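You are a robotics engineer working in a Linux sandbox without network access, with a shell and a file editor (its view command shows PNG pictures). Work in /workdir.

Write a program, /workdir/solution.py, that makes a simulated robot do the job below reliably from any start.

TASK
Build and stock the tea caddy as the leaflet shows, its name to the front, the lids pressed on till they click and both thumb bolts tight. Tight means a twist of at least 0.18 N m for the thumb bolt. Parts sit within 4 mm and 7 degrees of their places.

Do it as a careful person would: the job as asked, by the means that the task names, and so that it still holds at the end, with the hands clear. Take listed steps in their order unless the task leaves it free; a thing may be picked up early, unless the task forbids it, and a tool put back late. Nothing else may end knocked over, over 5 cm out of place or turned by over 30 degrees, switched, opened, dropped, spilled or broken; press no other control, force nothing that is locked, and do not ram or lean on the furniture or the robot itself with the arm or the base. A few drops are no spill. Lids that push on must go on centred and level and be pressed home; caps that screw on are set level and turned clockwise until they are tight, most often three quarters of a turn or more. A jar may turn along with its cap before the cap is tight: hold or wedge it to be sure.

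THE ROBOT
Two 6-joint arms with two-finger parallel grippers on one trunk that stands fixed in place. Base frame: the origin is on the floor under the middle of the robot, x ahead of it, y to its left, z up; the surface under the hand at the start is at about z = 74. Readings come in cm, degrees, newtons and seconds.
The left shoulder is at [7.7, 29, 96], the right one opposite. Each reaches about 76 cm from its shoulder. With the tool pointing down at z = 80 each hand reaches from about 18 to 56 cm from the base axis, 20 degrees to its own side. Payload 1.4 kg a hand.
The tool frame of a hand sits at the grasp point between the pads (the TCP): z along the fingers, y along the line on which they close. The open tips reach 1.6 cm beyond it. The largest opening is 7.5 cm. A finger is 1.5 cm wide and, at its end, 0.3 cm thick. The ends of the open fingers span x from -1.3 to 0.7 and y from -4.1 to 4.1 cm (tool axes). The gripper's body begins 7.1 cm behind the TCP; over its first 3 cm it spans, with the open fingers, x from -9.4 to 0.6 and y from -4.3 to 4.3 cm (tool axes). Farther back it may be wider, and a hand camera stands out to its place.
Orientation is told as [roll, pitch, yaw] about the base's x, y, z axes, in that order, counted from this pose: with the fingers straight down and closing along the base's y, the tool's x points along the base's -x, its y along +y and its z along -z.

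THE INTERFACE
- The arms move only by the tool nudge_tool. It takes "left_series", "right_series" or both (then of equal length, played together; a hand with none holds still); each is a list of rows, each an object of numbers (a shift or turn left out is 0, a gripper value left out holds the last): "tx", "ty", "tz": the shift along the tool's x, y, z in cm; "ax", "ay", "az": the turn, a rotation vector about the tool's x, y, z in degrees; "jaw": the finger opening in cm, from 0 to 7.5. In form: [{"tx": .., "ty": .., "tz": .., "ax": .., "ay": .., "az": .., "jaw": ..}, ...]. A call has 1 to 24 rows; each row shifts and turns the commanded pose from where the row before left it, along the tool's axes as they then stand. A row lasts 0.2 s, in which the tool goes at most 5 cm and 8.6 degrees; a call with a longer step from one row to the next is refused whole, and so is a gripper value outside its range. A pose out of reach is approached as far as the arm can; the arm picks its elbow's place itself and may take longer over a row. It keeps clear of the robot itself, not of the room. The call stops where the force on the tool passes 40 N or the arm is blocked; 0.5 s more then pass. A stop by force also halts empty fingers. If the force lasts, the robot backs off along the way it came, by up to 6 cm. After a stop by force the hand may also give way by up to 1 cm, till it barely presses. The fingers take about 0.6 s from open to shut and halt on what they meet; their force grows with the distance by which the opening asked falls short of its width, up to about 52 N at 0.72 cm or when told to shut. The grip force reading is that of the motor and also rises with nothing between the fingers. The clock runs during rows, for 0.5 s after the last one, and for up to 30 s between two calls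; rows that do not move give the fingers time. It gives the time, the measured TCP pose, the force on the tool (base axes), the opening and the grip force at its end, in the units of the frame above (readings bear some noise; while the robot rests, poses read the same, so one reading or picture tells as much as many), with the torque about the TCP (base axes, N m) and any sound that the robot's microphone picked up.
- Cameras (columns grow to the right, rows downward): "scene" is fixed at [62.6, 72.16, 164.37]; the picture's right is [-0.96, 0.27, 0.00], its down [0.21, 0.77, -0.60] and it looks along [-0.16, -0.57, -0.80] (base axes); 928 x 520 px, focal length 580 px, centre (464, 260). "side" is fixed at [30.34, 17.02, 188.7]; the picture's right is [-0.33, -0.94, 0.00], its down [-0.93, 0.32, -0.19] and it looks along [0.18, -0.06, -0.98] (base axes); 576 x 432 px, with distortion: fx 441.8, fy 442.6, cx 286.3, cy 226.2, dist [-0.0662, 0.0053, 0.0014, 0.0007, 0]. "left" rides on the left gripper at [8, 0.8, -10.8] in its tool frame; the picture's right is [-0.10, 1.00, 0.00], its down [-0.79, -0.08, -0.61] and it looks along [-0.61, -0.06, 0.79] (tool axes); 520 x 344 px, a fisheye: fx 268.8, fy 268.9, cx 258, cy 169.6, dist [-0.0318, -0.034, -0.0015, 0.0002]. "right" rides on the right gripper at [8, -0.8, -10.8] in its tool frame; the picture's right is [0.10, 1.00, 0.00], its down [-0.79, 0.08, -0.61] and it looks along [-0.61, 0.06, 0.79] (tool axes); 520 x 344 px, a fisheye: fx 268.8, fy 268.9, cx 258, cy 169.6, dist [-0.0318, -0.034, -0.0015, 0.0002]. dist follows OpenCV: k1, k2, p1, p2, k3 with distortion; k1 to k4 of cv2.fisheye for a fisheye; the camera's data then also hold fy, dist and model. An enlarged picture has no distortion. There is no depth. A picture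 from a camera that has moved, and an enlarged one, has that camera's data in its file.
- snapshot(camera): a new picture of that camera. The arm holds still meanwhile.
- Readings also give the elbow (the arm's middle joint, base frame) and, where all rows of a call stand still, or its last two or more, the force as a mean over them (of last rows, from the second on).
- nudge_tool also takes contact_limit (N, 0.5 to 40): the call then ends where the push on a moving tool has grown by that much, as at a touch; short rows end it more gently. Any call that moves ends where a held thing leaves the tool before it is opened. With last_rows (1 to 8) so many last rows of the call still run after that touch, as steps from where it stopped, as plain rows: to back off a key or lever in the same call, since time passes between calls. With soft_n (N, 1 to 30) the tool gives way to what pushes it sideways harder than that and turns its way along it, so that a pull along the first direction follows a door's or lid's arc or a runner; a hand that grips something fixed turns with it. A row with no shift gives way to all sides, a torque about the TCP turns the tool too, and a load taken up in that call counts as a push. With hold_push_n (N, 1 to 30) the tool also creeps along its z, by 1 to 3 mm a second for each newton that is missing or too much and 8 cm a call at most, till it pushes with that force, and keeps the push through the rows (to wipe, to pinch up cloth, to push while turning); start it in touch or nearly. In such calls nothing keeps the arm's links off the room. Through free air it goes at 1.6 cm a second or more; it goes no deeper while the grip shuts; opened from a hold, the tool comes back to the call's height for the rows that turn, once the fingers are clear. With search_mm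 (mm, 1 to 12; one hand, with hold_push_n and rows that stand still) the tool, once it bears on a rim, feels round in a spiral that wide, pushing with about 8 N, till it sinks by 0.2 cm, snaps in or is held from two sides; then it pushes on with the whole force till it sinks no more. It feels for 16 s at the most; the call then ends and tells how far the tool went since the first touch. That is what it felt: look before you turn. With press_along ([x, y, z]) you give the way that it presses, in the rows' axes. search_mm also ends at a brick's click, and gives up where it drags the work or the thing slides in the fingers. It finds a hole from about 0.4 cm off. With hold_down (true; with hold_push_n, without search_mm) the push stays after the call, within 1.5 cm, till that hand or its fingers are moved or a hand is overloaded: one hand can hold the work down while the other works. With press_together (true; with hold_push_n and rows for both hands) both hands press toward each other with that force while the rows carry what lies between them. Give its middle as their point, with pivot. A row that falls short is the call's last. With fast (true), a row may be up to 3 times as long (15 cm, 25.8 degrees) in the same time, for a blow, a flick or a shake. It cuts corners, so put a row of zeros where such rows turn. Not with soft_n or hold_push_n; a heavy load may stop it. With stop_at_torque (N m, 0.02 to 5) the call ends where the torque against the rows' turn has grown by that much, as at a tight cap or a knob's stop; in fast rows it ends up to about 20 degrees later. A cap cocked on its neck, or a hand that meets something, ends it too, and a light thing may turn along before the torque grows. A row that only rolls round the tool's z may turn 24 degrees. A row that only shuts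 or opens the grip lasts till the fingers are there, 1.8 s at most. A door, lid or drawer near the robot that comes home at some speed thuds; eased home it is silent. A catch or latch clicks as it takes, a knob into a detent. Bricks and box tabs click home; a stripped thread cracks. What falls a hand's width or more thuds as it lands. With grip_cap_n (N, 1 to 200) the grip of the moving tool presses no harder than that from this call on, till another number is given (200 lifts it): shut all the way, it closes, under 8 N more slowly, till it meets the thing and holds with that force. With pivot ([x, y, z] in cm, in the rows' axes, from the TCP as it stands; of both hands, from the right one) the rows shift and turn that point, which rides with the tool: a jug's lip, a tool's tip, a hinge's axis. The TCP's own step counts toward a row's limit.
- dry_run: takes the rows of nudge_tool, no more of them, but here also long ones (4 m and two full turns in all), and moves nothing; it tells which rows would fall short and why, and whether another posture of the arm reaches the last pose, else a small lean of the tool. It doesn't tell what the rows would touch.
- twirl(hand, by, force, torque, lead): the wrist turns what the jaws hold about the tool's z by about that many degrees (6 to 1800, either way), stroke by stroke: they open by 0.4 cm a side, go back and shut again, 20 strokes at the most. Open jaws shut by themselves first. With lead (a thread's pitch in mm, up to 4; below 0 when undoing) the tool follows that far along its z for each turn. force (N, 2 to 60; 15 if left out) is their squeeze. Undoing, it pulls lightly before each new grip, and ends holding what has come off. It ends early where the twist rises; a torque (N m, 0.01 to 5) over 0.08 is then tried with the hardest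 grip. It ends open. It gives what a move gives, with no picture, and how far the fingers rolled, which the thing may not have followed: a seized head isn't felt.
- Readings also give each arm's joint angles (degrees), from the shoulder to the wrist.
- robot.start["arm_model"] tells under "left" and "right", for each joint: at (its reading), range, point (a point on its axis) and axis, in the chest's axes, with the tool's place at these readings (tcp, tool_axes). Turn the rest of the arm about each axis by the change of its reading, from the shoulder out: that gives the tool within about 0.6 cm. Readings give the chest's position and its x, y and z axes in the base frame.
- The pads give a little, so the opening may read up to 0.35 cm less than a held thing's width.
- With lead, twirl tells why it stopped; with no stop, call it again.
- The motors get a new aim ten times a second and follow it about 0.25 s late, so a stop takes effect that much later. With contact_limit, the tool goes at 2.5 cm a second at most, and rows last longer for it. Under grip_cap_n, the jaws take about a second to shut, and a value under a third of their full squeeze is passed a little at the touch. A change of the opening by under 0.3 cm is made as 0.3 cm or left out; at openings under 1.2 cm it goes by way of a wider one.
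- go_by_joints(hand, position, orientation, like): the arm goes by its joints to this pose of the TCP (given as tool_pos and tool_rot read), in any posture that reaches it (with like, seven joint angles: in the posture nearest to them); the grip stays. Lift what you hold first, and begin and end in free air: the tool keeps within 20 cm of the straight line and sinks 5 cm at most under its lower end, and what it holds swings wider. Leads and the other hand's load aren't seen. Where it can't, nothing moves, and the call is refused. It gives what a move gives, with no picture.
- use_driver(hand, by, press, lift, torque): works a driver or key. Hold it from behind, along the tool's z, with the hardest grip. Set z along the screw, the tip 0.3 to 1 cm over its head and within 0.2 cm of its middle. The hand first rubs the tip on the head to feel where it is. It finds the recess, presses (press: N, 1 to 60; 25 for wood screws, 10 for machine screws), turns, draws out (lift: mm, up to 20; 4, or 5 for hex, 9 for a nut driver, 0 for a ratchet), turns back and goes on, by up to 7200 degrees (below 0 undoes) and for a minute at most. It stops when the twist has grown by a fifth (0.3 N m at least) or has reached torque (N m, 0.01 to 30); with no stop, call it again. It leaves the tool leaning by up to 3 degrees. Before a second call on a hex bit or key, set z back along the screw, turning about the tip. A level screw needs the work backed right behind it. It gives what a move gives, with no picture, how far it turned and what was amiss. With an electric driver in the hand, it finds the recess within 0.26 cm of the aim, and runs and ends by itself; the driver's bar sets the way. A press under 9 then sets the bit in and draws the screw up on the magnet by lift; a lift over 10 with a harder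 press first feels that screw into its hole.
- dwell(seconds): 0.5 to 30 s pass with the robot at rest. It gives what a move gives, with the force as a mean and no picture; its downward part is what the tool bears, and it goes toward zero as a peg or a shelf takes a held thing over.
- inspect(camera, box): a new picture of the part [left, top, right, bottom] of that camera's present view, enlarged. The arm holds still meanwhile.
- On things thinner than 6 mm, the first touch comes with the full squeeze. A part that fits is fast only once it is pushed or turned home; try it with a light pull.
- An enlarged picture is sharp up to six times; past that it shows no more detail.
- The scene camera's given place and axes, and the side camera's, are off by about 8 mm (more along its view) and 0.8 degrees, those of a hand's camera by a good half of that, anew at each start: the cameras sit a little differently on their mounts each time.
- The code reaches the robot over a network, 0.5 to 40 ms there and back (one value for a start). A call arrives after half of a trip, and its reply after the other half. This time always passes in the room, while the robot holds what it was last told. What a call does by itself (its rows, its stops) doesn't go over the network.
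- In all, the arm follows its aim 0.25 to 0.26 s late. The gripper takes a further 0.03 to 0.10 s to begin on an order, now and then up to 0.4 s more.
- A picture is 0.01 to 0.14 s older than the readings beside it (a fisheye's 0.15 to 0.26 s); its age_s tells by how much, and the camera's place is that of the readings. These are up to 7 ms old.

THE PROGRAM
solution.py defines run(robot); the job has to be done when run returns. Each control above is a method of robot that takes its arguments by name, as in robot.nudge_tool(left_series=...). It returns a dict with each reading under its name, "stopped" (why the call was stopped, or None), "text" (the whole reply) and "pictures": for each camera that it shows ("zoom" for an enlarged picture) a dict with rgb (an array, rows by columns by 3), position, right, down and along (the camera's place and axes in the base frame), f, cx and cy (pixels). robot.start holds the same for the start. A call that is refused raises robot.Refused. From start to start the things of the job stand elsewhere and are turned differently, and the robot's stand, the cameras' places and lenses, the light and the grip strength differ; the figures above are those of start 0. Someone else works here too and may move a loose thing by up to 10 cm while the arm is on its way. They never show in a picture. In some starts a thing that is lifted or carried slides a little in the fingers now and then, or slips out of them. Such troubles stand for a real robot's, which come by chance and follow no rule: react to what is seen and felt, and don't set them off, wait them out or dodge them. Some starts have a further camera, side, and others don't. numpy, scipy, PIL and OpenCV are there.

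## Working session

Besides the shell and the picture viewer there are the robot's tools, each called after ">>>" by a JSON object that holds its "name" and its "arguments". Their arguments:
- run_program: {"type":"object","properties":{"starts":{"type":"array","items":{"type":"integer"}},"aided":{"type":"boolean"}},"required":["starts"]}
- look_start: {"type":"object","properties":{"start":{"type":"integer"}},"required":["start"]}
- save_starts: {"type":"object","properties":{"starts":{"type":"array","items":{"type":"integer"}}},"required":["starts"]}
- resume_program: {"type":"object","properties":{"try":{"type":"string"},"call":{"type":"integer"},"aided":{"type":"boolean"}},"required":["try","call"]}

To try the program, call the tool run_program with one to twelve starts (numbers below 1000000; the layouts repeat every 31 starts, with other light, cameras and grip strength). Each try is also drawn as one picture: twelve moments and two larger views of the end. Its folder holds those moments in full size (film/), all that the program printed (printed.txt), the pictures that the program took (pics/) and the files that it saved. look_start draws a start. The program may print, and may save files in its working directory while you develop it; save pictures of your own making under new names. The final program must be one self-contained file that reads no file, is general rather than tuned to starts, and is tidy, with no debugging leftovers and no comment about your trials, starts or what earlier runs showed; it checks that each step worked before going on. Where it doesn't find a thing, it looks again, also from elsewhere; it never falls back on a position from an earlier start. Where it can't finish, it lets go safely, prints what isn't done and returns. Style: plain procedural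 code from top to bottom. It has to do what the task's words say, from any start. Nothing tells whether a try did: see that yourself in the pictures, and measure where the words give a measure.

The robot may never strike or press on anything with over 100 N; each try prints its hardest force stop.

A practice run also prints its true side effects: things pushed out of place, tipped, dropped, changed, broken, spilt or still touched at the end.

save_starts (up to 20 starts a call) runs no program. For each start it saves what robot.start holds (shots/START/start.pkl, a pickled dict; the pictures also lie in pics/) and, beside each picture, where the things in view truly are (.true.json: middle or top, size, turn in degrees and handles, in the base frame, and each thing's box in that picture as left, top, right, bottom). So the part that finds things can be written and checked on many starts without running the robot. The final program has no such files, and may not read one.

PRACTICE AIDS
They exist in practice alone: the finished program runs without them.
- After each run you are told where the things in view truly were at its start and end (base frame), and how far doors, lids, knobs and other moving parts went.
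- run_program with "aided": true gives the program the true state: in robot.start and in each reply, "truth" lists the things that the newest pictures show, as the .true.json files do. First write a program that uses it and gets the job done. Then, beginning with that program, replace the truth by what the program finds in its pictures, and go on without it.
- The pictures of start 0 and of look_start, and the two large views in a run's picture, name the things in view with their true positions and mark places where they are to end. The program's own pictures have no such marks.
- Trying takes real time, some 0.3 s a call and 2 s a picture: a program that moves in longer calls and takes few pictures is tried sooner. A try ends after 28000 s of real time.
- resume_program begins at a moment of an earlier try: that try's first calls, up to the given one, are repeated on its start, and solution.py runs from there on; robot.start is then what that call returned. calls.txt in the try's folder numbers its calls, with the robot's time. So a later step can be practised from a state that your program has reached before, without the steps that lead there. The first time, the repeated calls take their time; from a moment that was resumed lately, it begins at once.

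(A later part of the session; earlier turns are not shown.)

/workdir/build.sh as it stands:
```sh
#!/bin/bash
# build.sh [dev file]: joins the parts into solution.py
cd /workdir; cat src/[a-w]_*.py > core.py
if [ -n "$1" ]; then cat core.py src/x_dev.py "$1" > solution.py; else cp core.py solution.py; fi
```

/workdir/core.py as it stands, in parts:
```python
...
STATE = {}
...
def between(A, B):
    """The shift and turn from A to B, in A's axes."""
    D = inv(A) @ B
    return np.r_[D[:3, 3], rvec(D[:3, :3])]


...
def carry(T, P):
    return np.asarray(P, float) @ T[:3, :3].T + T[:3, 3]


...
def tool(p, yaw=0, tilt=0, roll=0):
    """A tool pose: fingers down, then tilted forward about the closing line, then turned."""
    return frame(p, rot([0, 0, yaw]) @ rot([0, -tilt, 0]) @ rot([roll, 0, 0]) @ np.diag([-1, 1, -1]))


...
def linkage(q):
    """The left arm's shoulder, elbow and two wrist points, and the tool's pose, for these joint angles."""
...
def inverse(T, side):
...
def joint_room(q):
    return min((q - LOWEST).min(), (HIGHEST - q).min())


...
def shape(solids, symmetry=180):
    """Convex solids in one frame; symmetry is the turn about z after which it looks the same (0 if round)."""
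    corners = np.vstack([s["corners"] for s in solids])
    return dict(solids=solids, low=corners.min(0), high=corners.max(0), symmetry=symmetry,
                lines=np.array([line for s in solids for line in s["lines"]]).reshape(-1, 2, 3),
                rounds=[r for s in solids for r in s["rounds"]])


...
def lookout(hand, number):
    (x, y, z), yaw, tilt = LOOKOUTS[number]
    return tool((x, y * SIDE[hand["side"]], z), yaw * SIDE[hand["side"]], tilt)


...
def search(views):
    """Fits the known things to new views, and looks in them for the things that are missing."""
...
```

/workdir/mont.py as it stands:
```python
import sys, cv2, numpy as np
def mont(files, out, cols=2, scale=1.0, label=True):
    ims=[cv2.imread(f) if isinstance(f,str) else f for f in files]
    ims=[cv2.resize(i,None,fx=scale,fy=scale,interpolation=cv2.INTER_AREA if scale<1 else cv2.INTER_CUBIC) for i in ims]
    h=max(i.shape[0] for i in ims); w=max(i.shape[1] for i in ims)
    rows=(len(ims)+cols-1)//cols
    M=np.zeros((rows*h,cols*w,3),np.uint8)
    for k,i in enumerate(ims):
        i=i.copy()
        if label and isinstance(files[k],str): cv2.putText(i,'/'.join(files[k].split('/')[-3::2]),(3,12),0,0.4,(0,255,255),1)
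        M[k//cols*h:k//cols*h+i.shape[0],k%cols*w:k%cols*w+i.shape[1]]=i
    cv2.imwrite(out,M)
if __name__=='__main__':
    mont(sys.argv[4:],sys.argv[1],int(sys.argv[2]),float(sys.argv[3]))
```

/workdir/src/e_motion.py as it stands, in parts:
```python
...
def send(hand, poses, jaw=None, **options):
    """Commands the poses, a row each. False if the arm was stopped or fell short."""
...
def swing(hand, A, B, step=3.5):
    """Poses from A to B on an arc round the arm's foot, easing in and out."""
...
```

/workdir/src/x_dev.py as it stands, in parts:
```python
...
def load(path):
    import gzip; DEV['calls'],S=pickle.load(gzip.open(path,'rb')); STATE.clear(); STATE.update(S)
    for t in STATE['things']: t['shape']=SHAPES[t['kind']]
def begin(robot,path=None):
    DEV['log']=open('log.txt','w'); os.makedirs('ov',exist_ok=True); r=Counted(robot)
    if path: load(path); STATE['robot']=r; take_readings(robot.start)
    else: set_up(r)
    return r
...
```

```bash
cd /workdir; for s in 1 6; do echo == $s; grep -v "drive\|find" runs/014_start$s/log.txt | sed -n "/MARK $([ $s = 1 ] && echo 9 || echo survey)/,\$p" | sed -E 's/ +/ /g; s/ d \[[^]]*\]//' | cut -c1-170 | awk '!/look.*(stand|tray)/' | head -64; done
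```

```text
== 1
79/135 MARK 9 real 199
79/135 PLAN lid 0.5 left [30. 10. 0.] direct
81/141 look#14 lid le0.91/48 at [-26.35 -10.76 0. 0. -0. 91.17] 
83/144 look#15 lid le0.86/57 at [-26.34 -10.76 0. 0. -0. 91.18] 
87/148 look#16 lid le0.66/54 at [-26.29 -10.72 1.49 0.11 -0.38 91.16] 
90/153 look#17 lid le0.65/51 sc0.69/83 at [-8.7 3.16 10.61 -0.04 0.54 60.05] 
94/156 look#18 lid le0.60/47 sc0.47/80 at [-8.69 3.13 8.94 -0.07 0.7 60.1 ] 
98/160 TEXT nudge_tool heard: snap
99/161 look#19 lid le0.88/41 at [-8.7 3.13 8.02 -0.07 -0.09 60. ] 
99/161 MARK 12 real 243
99/161 PLAN lid 0.6 left [15. 10. 0.] direct
101/166 look#20 lid le0.90/48 at [-16.12 -12.25 0. 0. -0. 91.19] 
103/168 look#21 lid le0.86/56 at [-16.12 -12.25 0. 0. -0. 91.2 ] 
109/174 look#22 lid le0.68/55 at [-16.24 -11.89 1.6 0.06 -0.5 91.27] 
112/179 look#23 lid le0.78/49 sc0.69/77 at [-2.86 2.94 10.52 0.49 0.36 75.18] 
116/183 look#24 lid le0.55/44 sc0.50/76 at [-2.86 2.89 8.8 0.45 0.24 74.92] 
119/186 TEXT nudge_tool heard: snap
121/189 look#25 lid le0.87/40 at [-2.93 2.92 8. -0.04 -0.19 75. ] 
121/189 MARK 13 real 283
121/189 PLAN post 2.0 right [-11. 10. 0.] [30.23 0. 74. ]
133/208 look#28 post ri0.62/51 at [37.93 5.84 4.14 0.33 -0.4 -9.71] true [37.91 5.76 4.1 ] yaw -10 tilt 0
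136/216 look#29 post ri0.68/54 at [ 20.63 -16.2 1.85 -1.09 -0.1 89.82] true [ 20.58 -16.14 1.7 ] yaw 90 tilt 2
142/221 look#30 post ri0.65/54 at [ 20.09 -16.31 0.34 -0.12 0.07 89.98] true [ 20.09 -16.25 0.3 ] yaw 90 tilt 0
147/226 look#31 post ri0.88/51 at [ 20.23 -16.3 -0. 0. -0. 90.38] 
147/226 PLAN post 0.6 left [-91. 10. -0.] direct
151/238 look#32 post le0.97/43 at [ 20.18 -16.25 -0. 0. 0. 89.56] 
153/240 look#33 post le0.80/52 at [ 20.16 -16.25 -0. 0. 0. 89.64] 
158/246 look#34 post le0.63/54 at [ 20.44 -16.17 1.61 -0.98 -0.53 89.62] true [ 20.38 -16.15 1.6 ] yaw 90 tilt 1
162/254 look#35 post le0.75/47 sc0.62/80 at [-14.07 0.15 5.98 0.2 0.47 179.72] true [-14.1 0.05 6. ] yaw -179 tilt 1
169/260 look#36 post le0.71/47 sc0.64/83 at [ -14.23 -0.02 4.35 0.23 0.09 -179.96] true [-14.2 -0.15 4.4 ] yaw -179 tilt 1
174/267 look#37 post le0.96/46 at [ -14.24 0.06 2.64 -0.27 0.02 -179.96] true [-14.2 -0.15 2.8 ] yaw -179 tilt 0
174/267 MARK 15 real 397
174/267 PLAN post 1.3 right [-11. 25. 0.] direct
186/285 look#40 post ri0.69/57 at [43.49 5.23 4.37 0.6 0.29 -9.76] true [43.42 5.16 4.4 ] yaw -9 tilt 1
190/292 look#41 post ri0.57/49 le0.82/44 at [14.64 0.03 5.87 -0.67 0.56 89.94] true [14.5 0.05 5.8 ] yaw 90 tilt 1
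198/298 look#42 post ri0.55/49 le0.65/63 at [14.18 -0.03 4.39 0.04 0.16 90.18] true [14.1 -0.05 4.3 ] yaw 90 tilt 0
200/301 TEXT nudge_tool the right tool went since the first touch: [-0.05, -0.18, -0.98] | stopped in row 3 (right hand): it sank and bears again, or is held from two sid
200/309 press 8 {'search_mm': 4} [-0.16 -0.16 -0.88] [-0.8, -0.2, 0.5]
202/309 look#43 post ri0.50/43 le0.46/36 at [14.09 -0.01 2.83 1.93 0.08 88.95] true [14.2 0.05 2.8 ] yaw 89 tilt 0
206/314 look#44 post ri0.93/49 at [14.13 -0.01 2.61 0.16 0.38 90.1 ] true [14.2 0.05 2.8 ] yaw 90 tilt 0
206/314 MARK 16 real 493
206/314 PLAN bar 1.9 left [-95. -0. 0.] direct
211/327 look#45 bar le0.94/111 at [ -0.84 -21.16 -0. 0. -0. 176.24] 
213/329 look#46 bar le0.84/81 at [ -0.78 -20.53 -0. 0. -0. 175.58] 
218/334 look#47 bar le0.60/44 at [ -0.56 -20.33 1.66 -0.2 0.26 175.6 ] true [ 6.46 -20.69 1.6 ] yaw -4 tilt 0
221/339 look#48 bar le0.75/13 at [ 0.14 -0.01 14.34 0.48 -1.17 179.79] true [ 7.2 -0.07 14.4 ] yaw 0 tilt 1
227/344 look#49 bar le0.75/11 at [ -0.03 -0.06 12.79 0.28 -0.06 -179.99] true [ 6.9 -0.18 12.9 ] yaw 0 tilt 0
232/349 look#50 bar le0.40/16 at [ -0.01 -0.01 12.22 -0.02 0.4 179.01] true [ 6.9 -0.18 11.5 ] yaw 0 tilt 8
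232/349 PLAN bar 1.2 left [-92. 10. 0.] direct
241/362 PLAN bar 1.2 left [-92. 11. -0.] direct
251/375 PLAN bar 1.3 left [-92. 11. -0.] direct
261/388 PLAN bar 1.3 left [-93. 10. -0.] direct
271/400 PLAN bar 1.3 left [-93. 11. -0.] direct
280/412 MARK 17 real 616
== 6
16/44 MARK survey real 59
16/44 PLAN post 2.0 right [ 1. 40. -0.] direct
28/62 look#3 post ri0.81/50 at [43.23 -0.58 4.68 0.56 0.09 1.83] true [43.1 -0.6 4.6] yaw 2 tilt 1
33/72 look#4 post ri0.81/52 le0.65/80 sc0.74/98 at [-13.57 0.25 6.23 -0.97 -0.68 90.07] true [-13.6 0.1 6.1] yaw 91 tilt 1
42/79 look#5 post ri0.82/48 le0.69/76 sc0.72/98 at [-14.36 0.09 4.51 -0.06 -0.5 90.28] true [-14.4 0. 4.4] yaw 91 tilt 1
51/86 look#6 post ri0.83/48 le0.71/75 sc0.73/101 at [-14.42 -0.08 4.49 0.1 -0.08 90.1 ] true [-14.4 -0.2 4.4] yaw 90 tilt 1
60/93 look#7 post ri0.79/46 le0.71/72 sc0.71/101 at [-14.17 -0.14 4.17 -0.3 0.02 90.23] true [-14.2 -0.2 4.1] yaw 90 tilt 1
65/100 look#8 post ri0.77/57 at [-14.26 0.02 2.77 -0.2 0.26 90.17] true [-14.2 0. 2.8] yaw 90 tilt 0
65/100 MARK 15 real 162
65/100 PLAN post 0.6 right [ 2. 10. -0.] direct
75/116 look#11 post ri0.57/50 at [37.57 -0.89 4.39 0.77 0.14 1.92] true [37.5 -0.9 4.4] yaw 2 tilt 0
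78/120 look#12 post ri0.71/46 sc0.87/29 at [14.32 0.21 6.11 1.31 -0.15 -0.44] true [14.3 0.2 6. ] yaw 0 tilt 0
84/125 look#13 post ri0.76/46 sc0.90/38 at [14.18 -0.02 4.25 0.34 -0.2 0.06] true [14.1 -0. 4.1] yaw 1 tilt 1
89/132 look#14 post ri0.82/45 at [14.22 0.08 2.64 0.2 -0.12 0.02] true [14.2 -0. 2.8] yaw 0 tilt 0
89/132 MARK 16 real 219
89/132 PLAN bar 0.9 left [-96. 10. -0.] direct
94/145 look#15 bar le0.66/98 at [ 10.15 -20.58 -0. 0. -0. 174.26] 
95/145 TEXT nudge_tool left hand out of reach, approached as far as the arm can: row 3 (row 3: the arm would meet the robot's body; short by 0.7 cm and 0.0 degrees)
95/146 PLAN bar 0.9 left [-96. 10. 0.] direct
97/149 look#16 bar le0.63/98 at [ 10.15 -20.58 -0. 0. -0. 174.24] 
98/149 TEXT nudge_tool left hand out of reach, approached as far as the arm can: row 2 (row 2: the arm would meet the robot's body; short by 0.7 cm and 0.0 degrees)
98/151 PLAN bar 0.9 left [-96. 10. 0.] direct
100/154 look#17 bar le0.64/100 at [ 10.13 -20.58 -0. 0. -0. 174.27] 
101/154 TEXT nudge_tool left hand out of reach, approached as far as the arm can: row 2 (row 2: the arm would meet the robot's body; short by 0.3 cm and 0.0 degrees)
101/155 PLAN bar 0.9 left [-96. 10. 0.] direct
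103/158 look#18 bar le0.62/99 at [ 10.07 -20.58 -0. 0. -0. 174.24] 
104/158 TEXT nudge_tool left hand out of reach, approached as far as the arm can: row 3 (row 3: the arm would meet the robot's body; short by 0.6 cm and 0.0 degrees)
104/159 PLAN bar 0.9 left [-96. 10. 0.] direct
106/162 look#19 bar le0.69/99 at [ 10.08 -20.58 -0. 0. -0. 174.21] 
107/162 TEXT nudge_tool left hand out of reach, approached as far as the arm can: row 3 (row 3: the arm would meet the robot's body; short by 0.6 cm and 0.0 degrees)
107/164 PLAN bar 0.9 left [-96. 10. 0.] direct
109/167 look#20 bar le0.66/99 at [ 10.09 -20.58 -0. 0. -0. 174.25] 
110/167 TEXT nudge_tool left hand out of reach, approached as far as the arm can: row 4 (row 4: the arm would meet the robot's body; short by 0.9 cm and 0.0 degrees)
110/169 MARK 17 real 261
110/169 PLAN bolt 0.9 right [-14. 25. 0.] direct
121/189 look#23 bolt ri0.88/50 at [43.11 4.56 11.1 0.34 0.25 2.28] 
124/194 look#24 bolt ri0.44/44 sc0.85/71 at [14.08 -0.31 16.44 -0.62 -0.09 45.13] 
131/200 look#25 bolt ri0.46/48 sc0.75/56 at [14.25 -0.02 14.5 -0.27 -0.22 45. ] 
136/210 look#26 bolt ri0.86/22 at [14.24 -0.05 2.38 0.88 -0.22 44.99] 
136/210 MARK 19 real 318
```

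View /workdir/runs/014_start1/film.png

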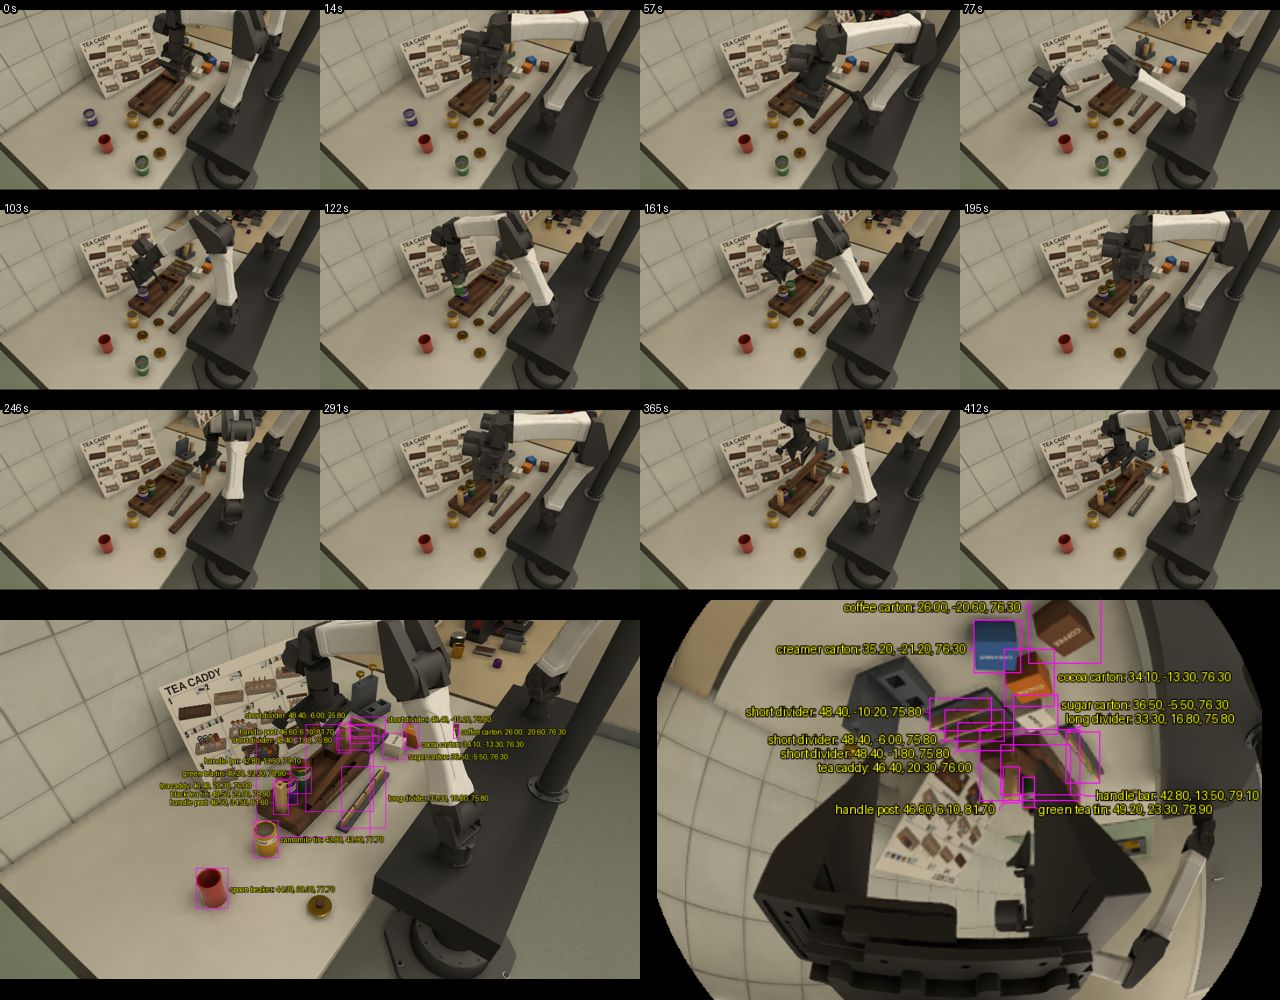

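```bash
cd /workdir; cat > e3.py <<'E'
def run(robot):
    import re
    begin(robot); h=STATE['hands']['left']; r=STATE['hands']['right']; send(r,swing(r,r['aim'],lookout(r,0))); D=[]
    for y in (-12,0,15,30,45):
      for z in (77,88,100):
        for yaw,tilt in ((-90,0),(-90,25),(-45,10),(0,0),(0,25),(60,10)):
            A=tool((34,y,z),yaw,tilt); B=tool((6,y,z),yaw,tilt)
            if joint_room(inverse(A,'left'))<2: continue
            rows=[dict(zip(("tx","ty","tz","ax","ay","az"),map(float,between(a,b)))) for a,b in ((h['aim'],A),(A,B))]
            t=robot.dry_run(left_series=rows)['text']; D.append((y,z,yaw,tilt,t))
    pickle.dump(D,open('D.pkl','wb')); print(D[3],D[20])
E
./build.sh e3.py
```

```text
(no output)
```

>>> {"name": "run_program", "arguments": {"starts": [6]}}

```text
start 6: the program ran to its end; ended at 5 s after 75 calls; force stops 0; side effects: none; picture: runs/015_start6/film.png
truly, at the start (base frame, cm): tea caddy middle [42.0, 3.3, 76.0], turned -90.0 degrees; long divider middle [29.8, 4.6, 75.8], turned -99.0 degrees; short divider middle [45.4, -19.0, 75.8], turned -93.0 degrees; short divider middle [45.2, -23.2, 75.8], turned -93.0 degrees; short divider middle [45.0, -27.4, 75.8], turned -93.0 degrees; sugar carton middle [63.4, -25.2, 76.3], turned 140.0 degrees; coffee carton middle [22.0, -28.8, 76.3], turned 7.0 degrees; creamer carton middle [32.2, -21.9, 76.3], turned 40.0 degrees; cocoa carton middle [31.0, -38.5, 76.3], turned 126.0 degrees; black tea tin middle [50.2, 38.8, 77.7], turned 71.0 degrees; green tea tin middle [55.5, 0.7, 77.7], turned -69.0 degrees; camomile tin middle [53.2, 30.5, 77.7], turned 77.0 degrees; spoon beaker middle [32.9, 43.7, 77.7], turned 21.0 degrees; handle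 post middle [41.2, -34.2, 79.2], turned -88.0 degrees; handle post middle [41.4, -39.8, 79.2], turned -88.0 degrees; handle bar middle [21.5, -7.0, 75.0], turned -95.0 degrees
truly, at the end (base frame, cm): tea caddy middle [42.0, 3.3, 76.0], turned -90.0 degrees; long divider middle [29.8, 4.6, 75.8], turned -99.0 degrees; short divider middle [45.4, -19.0, 75.8], turned -93.0 degrees; short divider middle [45.2, -23.2, 75.8], turned -93.0 degrees; short divider middle [45.0, -27.4, 75.8], turned -93.0 degrees; sugar carton middle [63.4, -25.2, 76.3], turned 140.0 degrees; coffee carton middle [22.0, -28.8, 76.3], turned 7.0 degrees; creamer carton middle [32.2, -21.9, 76.3], turned 40.0 degrees; cocoa carton middle [31.0, -38.5, 76.3], turned 126.0 degrees; black tea tin middle [50.2, 38.8, 77.7], turned 71.0 degrees; green tea tin middle [55.5, 0.7, 77.7], turned -69.0 degrees; camomile tin middle [53.2, 30.5, 77.7], turned 77.0 degrees; spoon beaker middle [32.9, 43.7, 77.7], turned 21.0 degrees; handle post middle [41.2, -34.2, 79.2], turned -88.0 degrees; handle post middle [41.4, -39.8, 79.2], turned -88.0 degrees; handle bar middle [21.5, -7.0, 75.0], turned -95.0 degrees
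(-12, 77, 0, 25, "left hand would fall short: row 2 (row 2: the arm would meet the robot's body; short by 25.0 cm and 0.0 degrees; no clear posture reaches the last pose from here)") (0, 100, -90, 25, 'every row is in reach')
```

```bash
cd /workdir; python3 - <<'E'
import pickle,re,numpy as np
exec(open('core.py').read())
np.set_printoptions(precision=0,suppress=True,linewidth=190)
D=pickle.load(open('runs/015_start6/D.pkl','rb'))
for y,z,yaw,tilt,t in D:
    m=re.search(r'row 2: ([^;]*); short by ([\d.]+)',t)
    if m and 'body' in m[1] and y<30 or (m and 'body' in m[1] and z==77):
        x=6+float(m[2]); T=tool((x,y,z),yaw,tilt); q=inverse(T,'left'); P=linkage(q)[0]
        print(y,z,yaw,tilt,'x=%.1f'%x,'R1' if 'row 1' in t else '','cam',carry(T,[8,.8,-10.8]),'body',carry(T,[-9,0,-9]),'w',P[3],P[2],'elb',P[1])
print([(y,z,yaw,tilt) for y,z,yaw,tilt,t in D if 'body' not in t and y<30])
E
```

```text
-12 77 -90 25 x=23.0  cam [24. -0. 83.] body [ 23. -16.  89.] w [23. -9. 94.] [ 22.  -6. 101.] elb [ 14.  12. 116.]
-12 77 -45 10 x=24.1  cam [18. -5. 86.] body [ 29. -17.  87.] w [ 25. -13.  94.] [ 25. -12. 101.] elb [ 15.   9. 112.]
-12 77 0 0 x=17.2  cam [  9. -11.  88.] body [ 26. -12.  86.] w [ 22. -12.  94.] [ 22. -12. 101.] elb [ 14.   9. 113.]
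-12 77 0 25 x=31.0  cam [ 19. -11.  83.] body [ 35. -12.  89.] w [ 28. -12.  94.] [ 27. -11. 101.] elb [ 17.  10. 112.]
0 77 -90 0 x=23.0  cam [24.  8. 88.] body [23. -9. 86.] w [23. -4. 94.] [ 23.  -4. 101.] elb [ 14.  13. 117.]
0 77 -90 25 x=23.0  cam [24. 12. 83.] body [23. -4. 89.] w [23.  3. 94.] [ 22.   5. 101.] elb [ 13.  19. 120.]
0 77 -45 10 x=24.1  cam [18.  7. 86.] body [29. -5. 87.] w [25. -1. 94.] [ 24.   0. 101.] elb [ 15.  16. 118.]
0 77 0 0 x=17.3  cam [ 9.  1. 88.] body [26.  0. 86.] w [22.  0. 94.] [ 22.   0. 101.] elb [ 13.  16. 119.]
0 77 0 25 x=30.9  cam [19.  1. 83.] body [35.  0. 89.] w [28. -0. 94.] [ 27.   2. 101.] elb [ 16.  17. 118.]
0 88 0 0 x=8.8  cam [ 1.  1. 99.] body [18.  0. 97.] w [ 13.   0. 105.] [ 13.   0. 112.] elb [  8.  23. 122.]
0 88 0 25 x=13.0  cam [ 1.  1. 94.] body [ 17.   0. 100.] w [ 10.   0. 105.] [ 10.   0. 112.] elb [  7.  24. 122.]
0 100 0 25 x=13.1  cam [  1.   1. 106.] body [ 17.   0. 112.] w [ 10.   0. 117.] [ 10.   0. 124.] elb [  7.  25. 122.]
15 77 -90 0 x=23.0  cam [24. 23. 88.] body [23.  6. 86.] w [23. 11. 94.] [ 23.  11. 101.] elb [ 13.  22. 121.]
15 77 -90 25 x=23.0  cam [24. 27. 83.] body [23. 11. 89.] w [23. 18. 94.] [ 21.  19. 101.] elb [ 10.  27. 122.]
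15 77 -45 10 x=24.1  cam [18. 22. 86.] body [29. 10. 87.] w [25. 14. 94.] [ 24.  15. 101.] elb [ 13.  25. 122.]
15 77 0 0 x=17.2  cam [ 9. 16. 88.] body [26. 15. 86.] w [22. 15. 94.] [ 22.  15. 101.] elb [ 11.  25. 122.]
15 77 0 25 x=31.1  cam [19. 16. 83.] body [35. 15. 89.] w [28. 15. 94.] [ 26.  16. 101.] elb [ 14.  25. 121.]
15 77 60 10 x=22.9  cam [17.  7. 86.] body [27. 21. 87.] w [24. 16. 94.] [ 24.  16. 102.] elb [ 12.  25. 122.]
15 88 -90 0 x=8.6  cam [ 9. 23. 99.] body [ 9.  6. 97.] w [  9.  11. 105.] [  9.  11. 112.] elb [  6.  34. 122.]
15 88 -90 25 x=12.1  cam [13. 27. 94.] body [ 12.  11. 100.] w [ 12.  18. 105.] [ 11.  21. 112.] elb [ -0.  43. 117.]
15 88 -45 10 x=16.4  cam [10. 22. 97.] body [22. 10. 98.] w [ 17.  14. 105.] [ 17.  15. 112.] elb [  3.  34. 121.]
15 88 0 0 x=8.7  cam [ 1. 16. 99.] body [18. 15. 97.] w [ 13.  15. 105.] [ 13.  15. 112.] elb [  3.  36. 121.]
15 88 0 25 x=8.1  cam [-4. 16. 94.] body [ 12.  15. 100.] w [  5.  15. 105.] [  5.  15. 112.] elb [  7.  39. 120.]
30 77 -90 0 x=23.0  cam [24. 38. 88.] body [23. 21. 86.] w [23. 26. 94.] [ 23.  26. 101.] elb [ 10.  29. 122.]
30 77 -90 25 x=23.0  cam [24. 42. 83.] body [23. 26. 89.] w [23. 33. 94.] [ 24.  33. 101.] elb [ 10.  31. 122.]
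30 77 -45 10 x=24.1  cam [18. 37. 86.] body [29. 25. 87.] w [25. 29. 94.] [ 24.  29. 101.] elb [ 10.  30. 122.]
30 77 0 0 x=20.7  cam [13. 31. 88.] body [30. 30. 86.] w [25. 30. 94.] [ 25.  30. 101.] elb [ 11.  30. 122.]
30 77 0 25 x=31.0  cam [19. 31. 83.] body [35. 30. 89.] w [28. 30. 94.] [ 25.  30. 101.] elb [ 12.  30. 122.]
30 77 60 10 x=22.9  cam [17. 22. 86.] body [27. 36. 87.] w [24. 31. 94.] [ 23.  31. 102.] elb [  9.  30. 122.]
45 77 -45 10 x=22.2  cam [16. 52. 86.] body [27. 40. 87.] w [23. 44. 94.] [ 23.  44. 102.] elb [ 12.  35. 122.]
45 77 0 0 x=17.2  cam [ 9. 46. 88.] body [26. 45. 86.] w [22. 45. 94.] [ 22.  45. 101.] elb [ 11.  35. 122.]
45 77 0 25 x=20.4  cam [ 9. 46. 83.] body [25. 45. 89.] w [17. 45. 94.] [ 16.  43. 101.] elb [  8.  33. 122.]
45 77 60 10 x=22.5  cam [17. 37. 86.] body [26. 51. 87.] w [23. 46. 94.] [ 22.  45. 101.] elb [ 12.  35. 122.]
[(-12, 88, -90, 25), (-12, 88, -45, 10), (-12, 88, 0, 25), (-12, 100, -90, 25), (0, 77, 60, 10), (0, 88, -90, 0), (0, 88, -90, 25), (0, 88, -45, 10), (0, 88, 60, 10), (0, 100, -90, 25), (0, 100, -45, 10), (15, 88, 60, 10), (15, 100, -90, 0), (15, 100, -90, 25), (15, 100, -45, 10), (15, 100, 0, 0), (15, 100, 0, 25), (15, 100, 60, 10)]
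```

```bash
cd /workdir; python3 - <<'E'
import cv2,numpy as np
from mont import mont
def c(f,box=None,s=1):
    im=cv2.imread('runs/'+f)
    if box: im=im[box[1]:box[3],box[0]:box[2]]
    k=420/max(im.shape[:2]); return cv2.resize(im,None,fx=k,fy=k,interpolation=cv2.INTER_AREA)
B=(310,60,730,480)
mont([c('014_start1/ov/023_0.jpg',B),c('014_start1/ov/023_1.jpg'),c('014_start1/ov/042_0.jpg',B),c('014_start1/ov/042_1.jpg'),c('014_start6/ov/025_0.jpg',(310,0,730,420)),c('014_start6/ov/025_1.jpg')],'tmp/a.png',3)
E
ls runs/014_start1/pics | grep zoom.png | tail -12 | tr '\n' ' '
```

```text
086_zoom.png 108_zoom.png 112_zoom.png 132_zoom.png 137_zoom.png 188_zoom.png 196_zoom.png 219_zoom.png 227_zoom.png 232_zoom.png 252_zoom.png 258_zoom.png 
```

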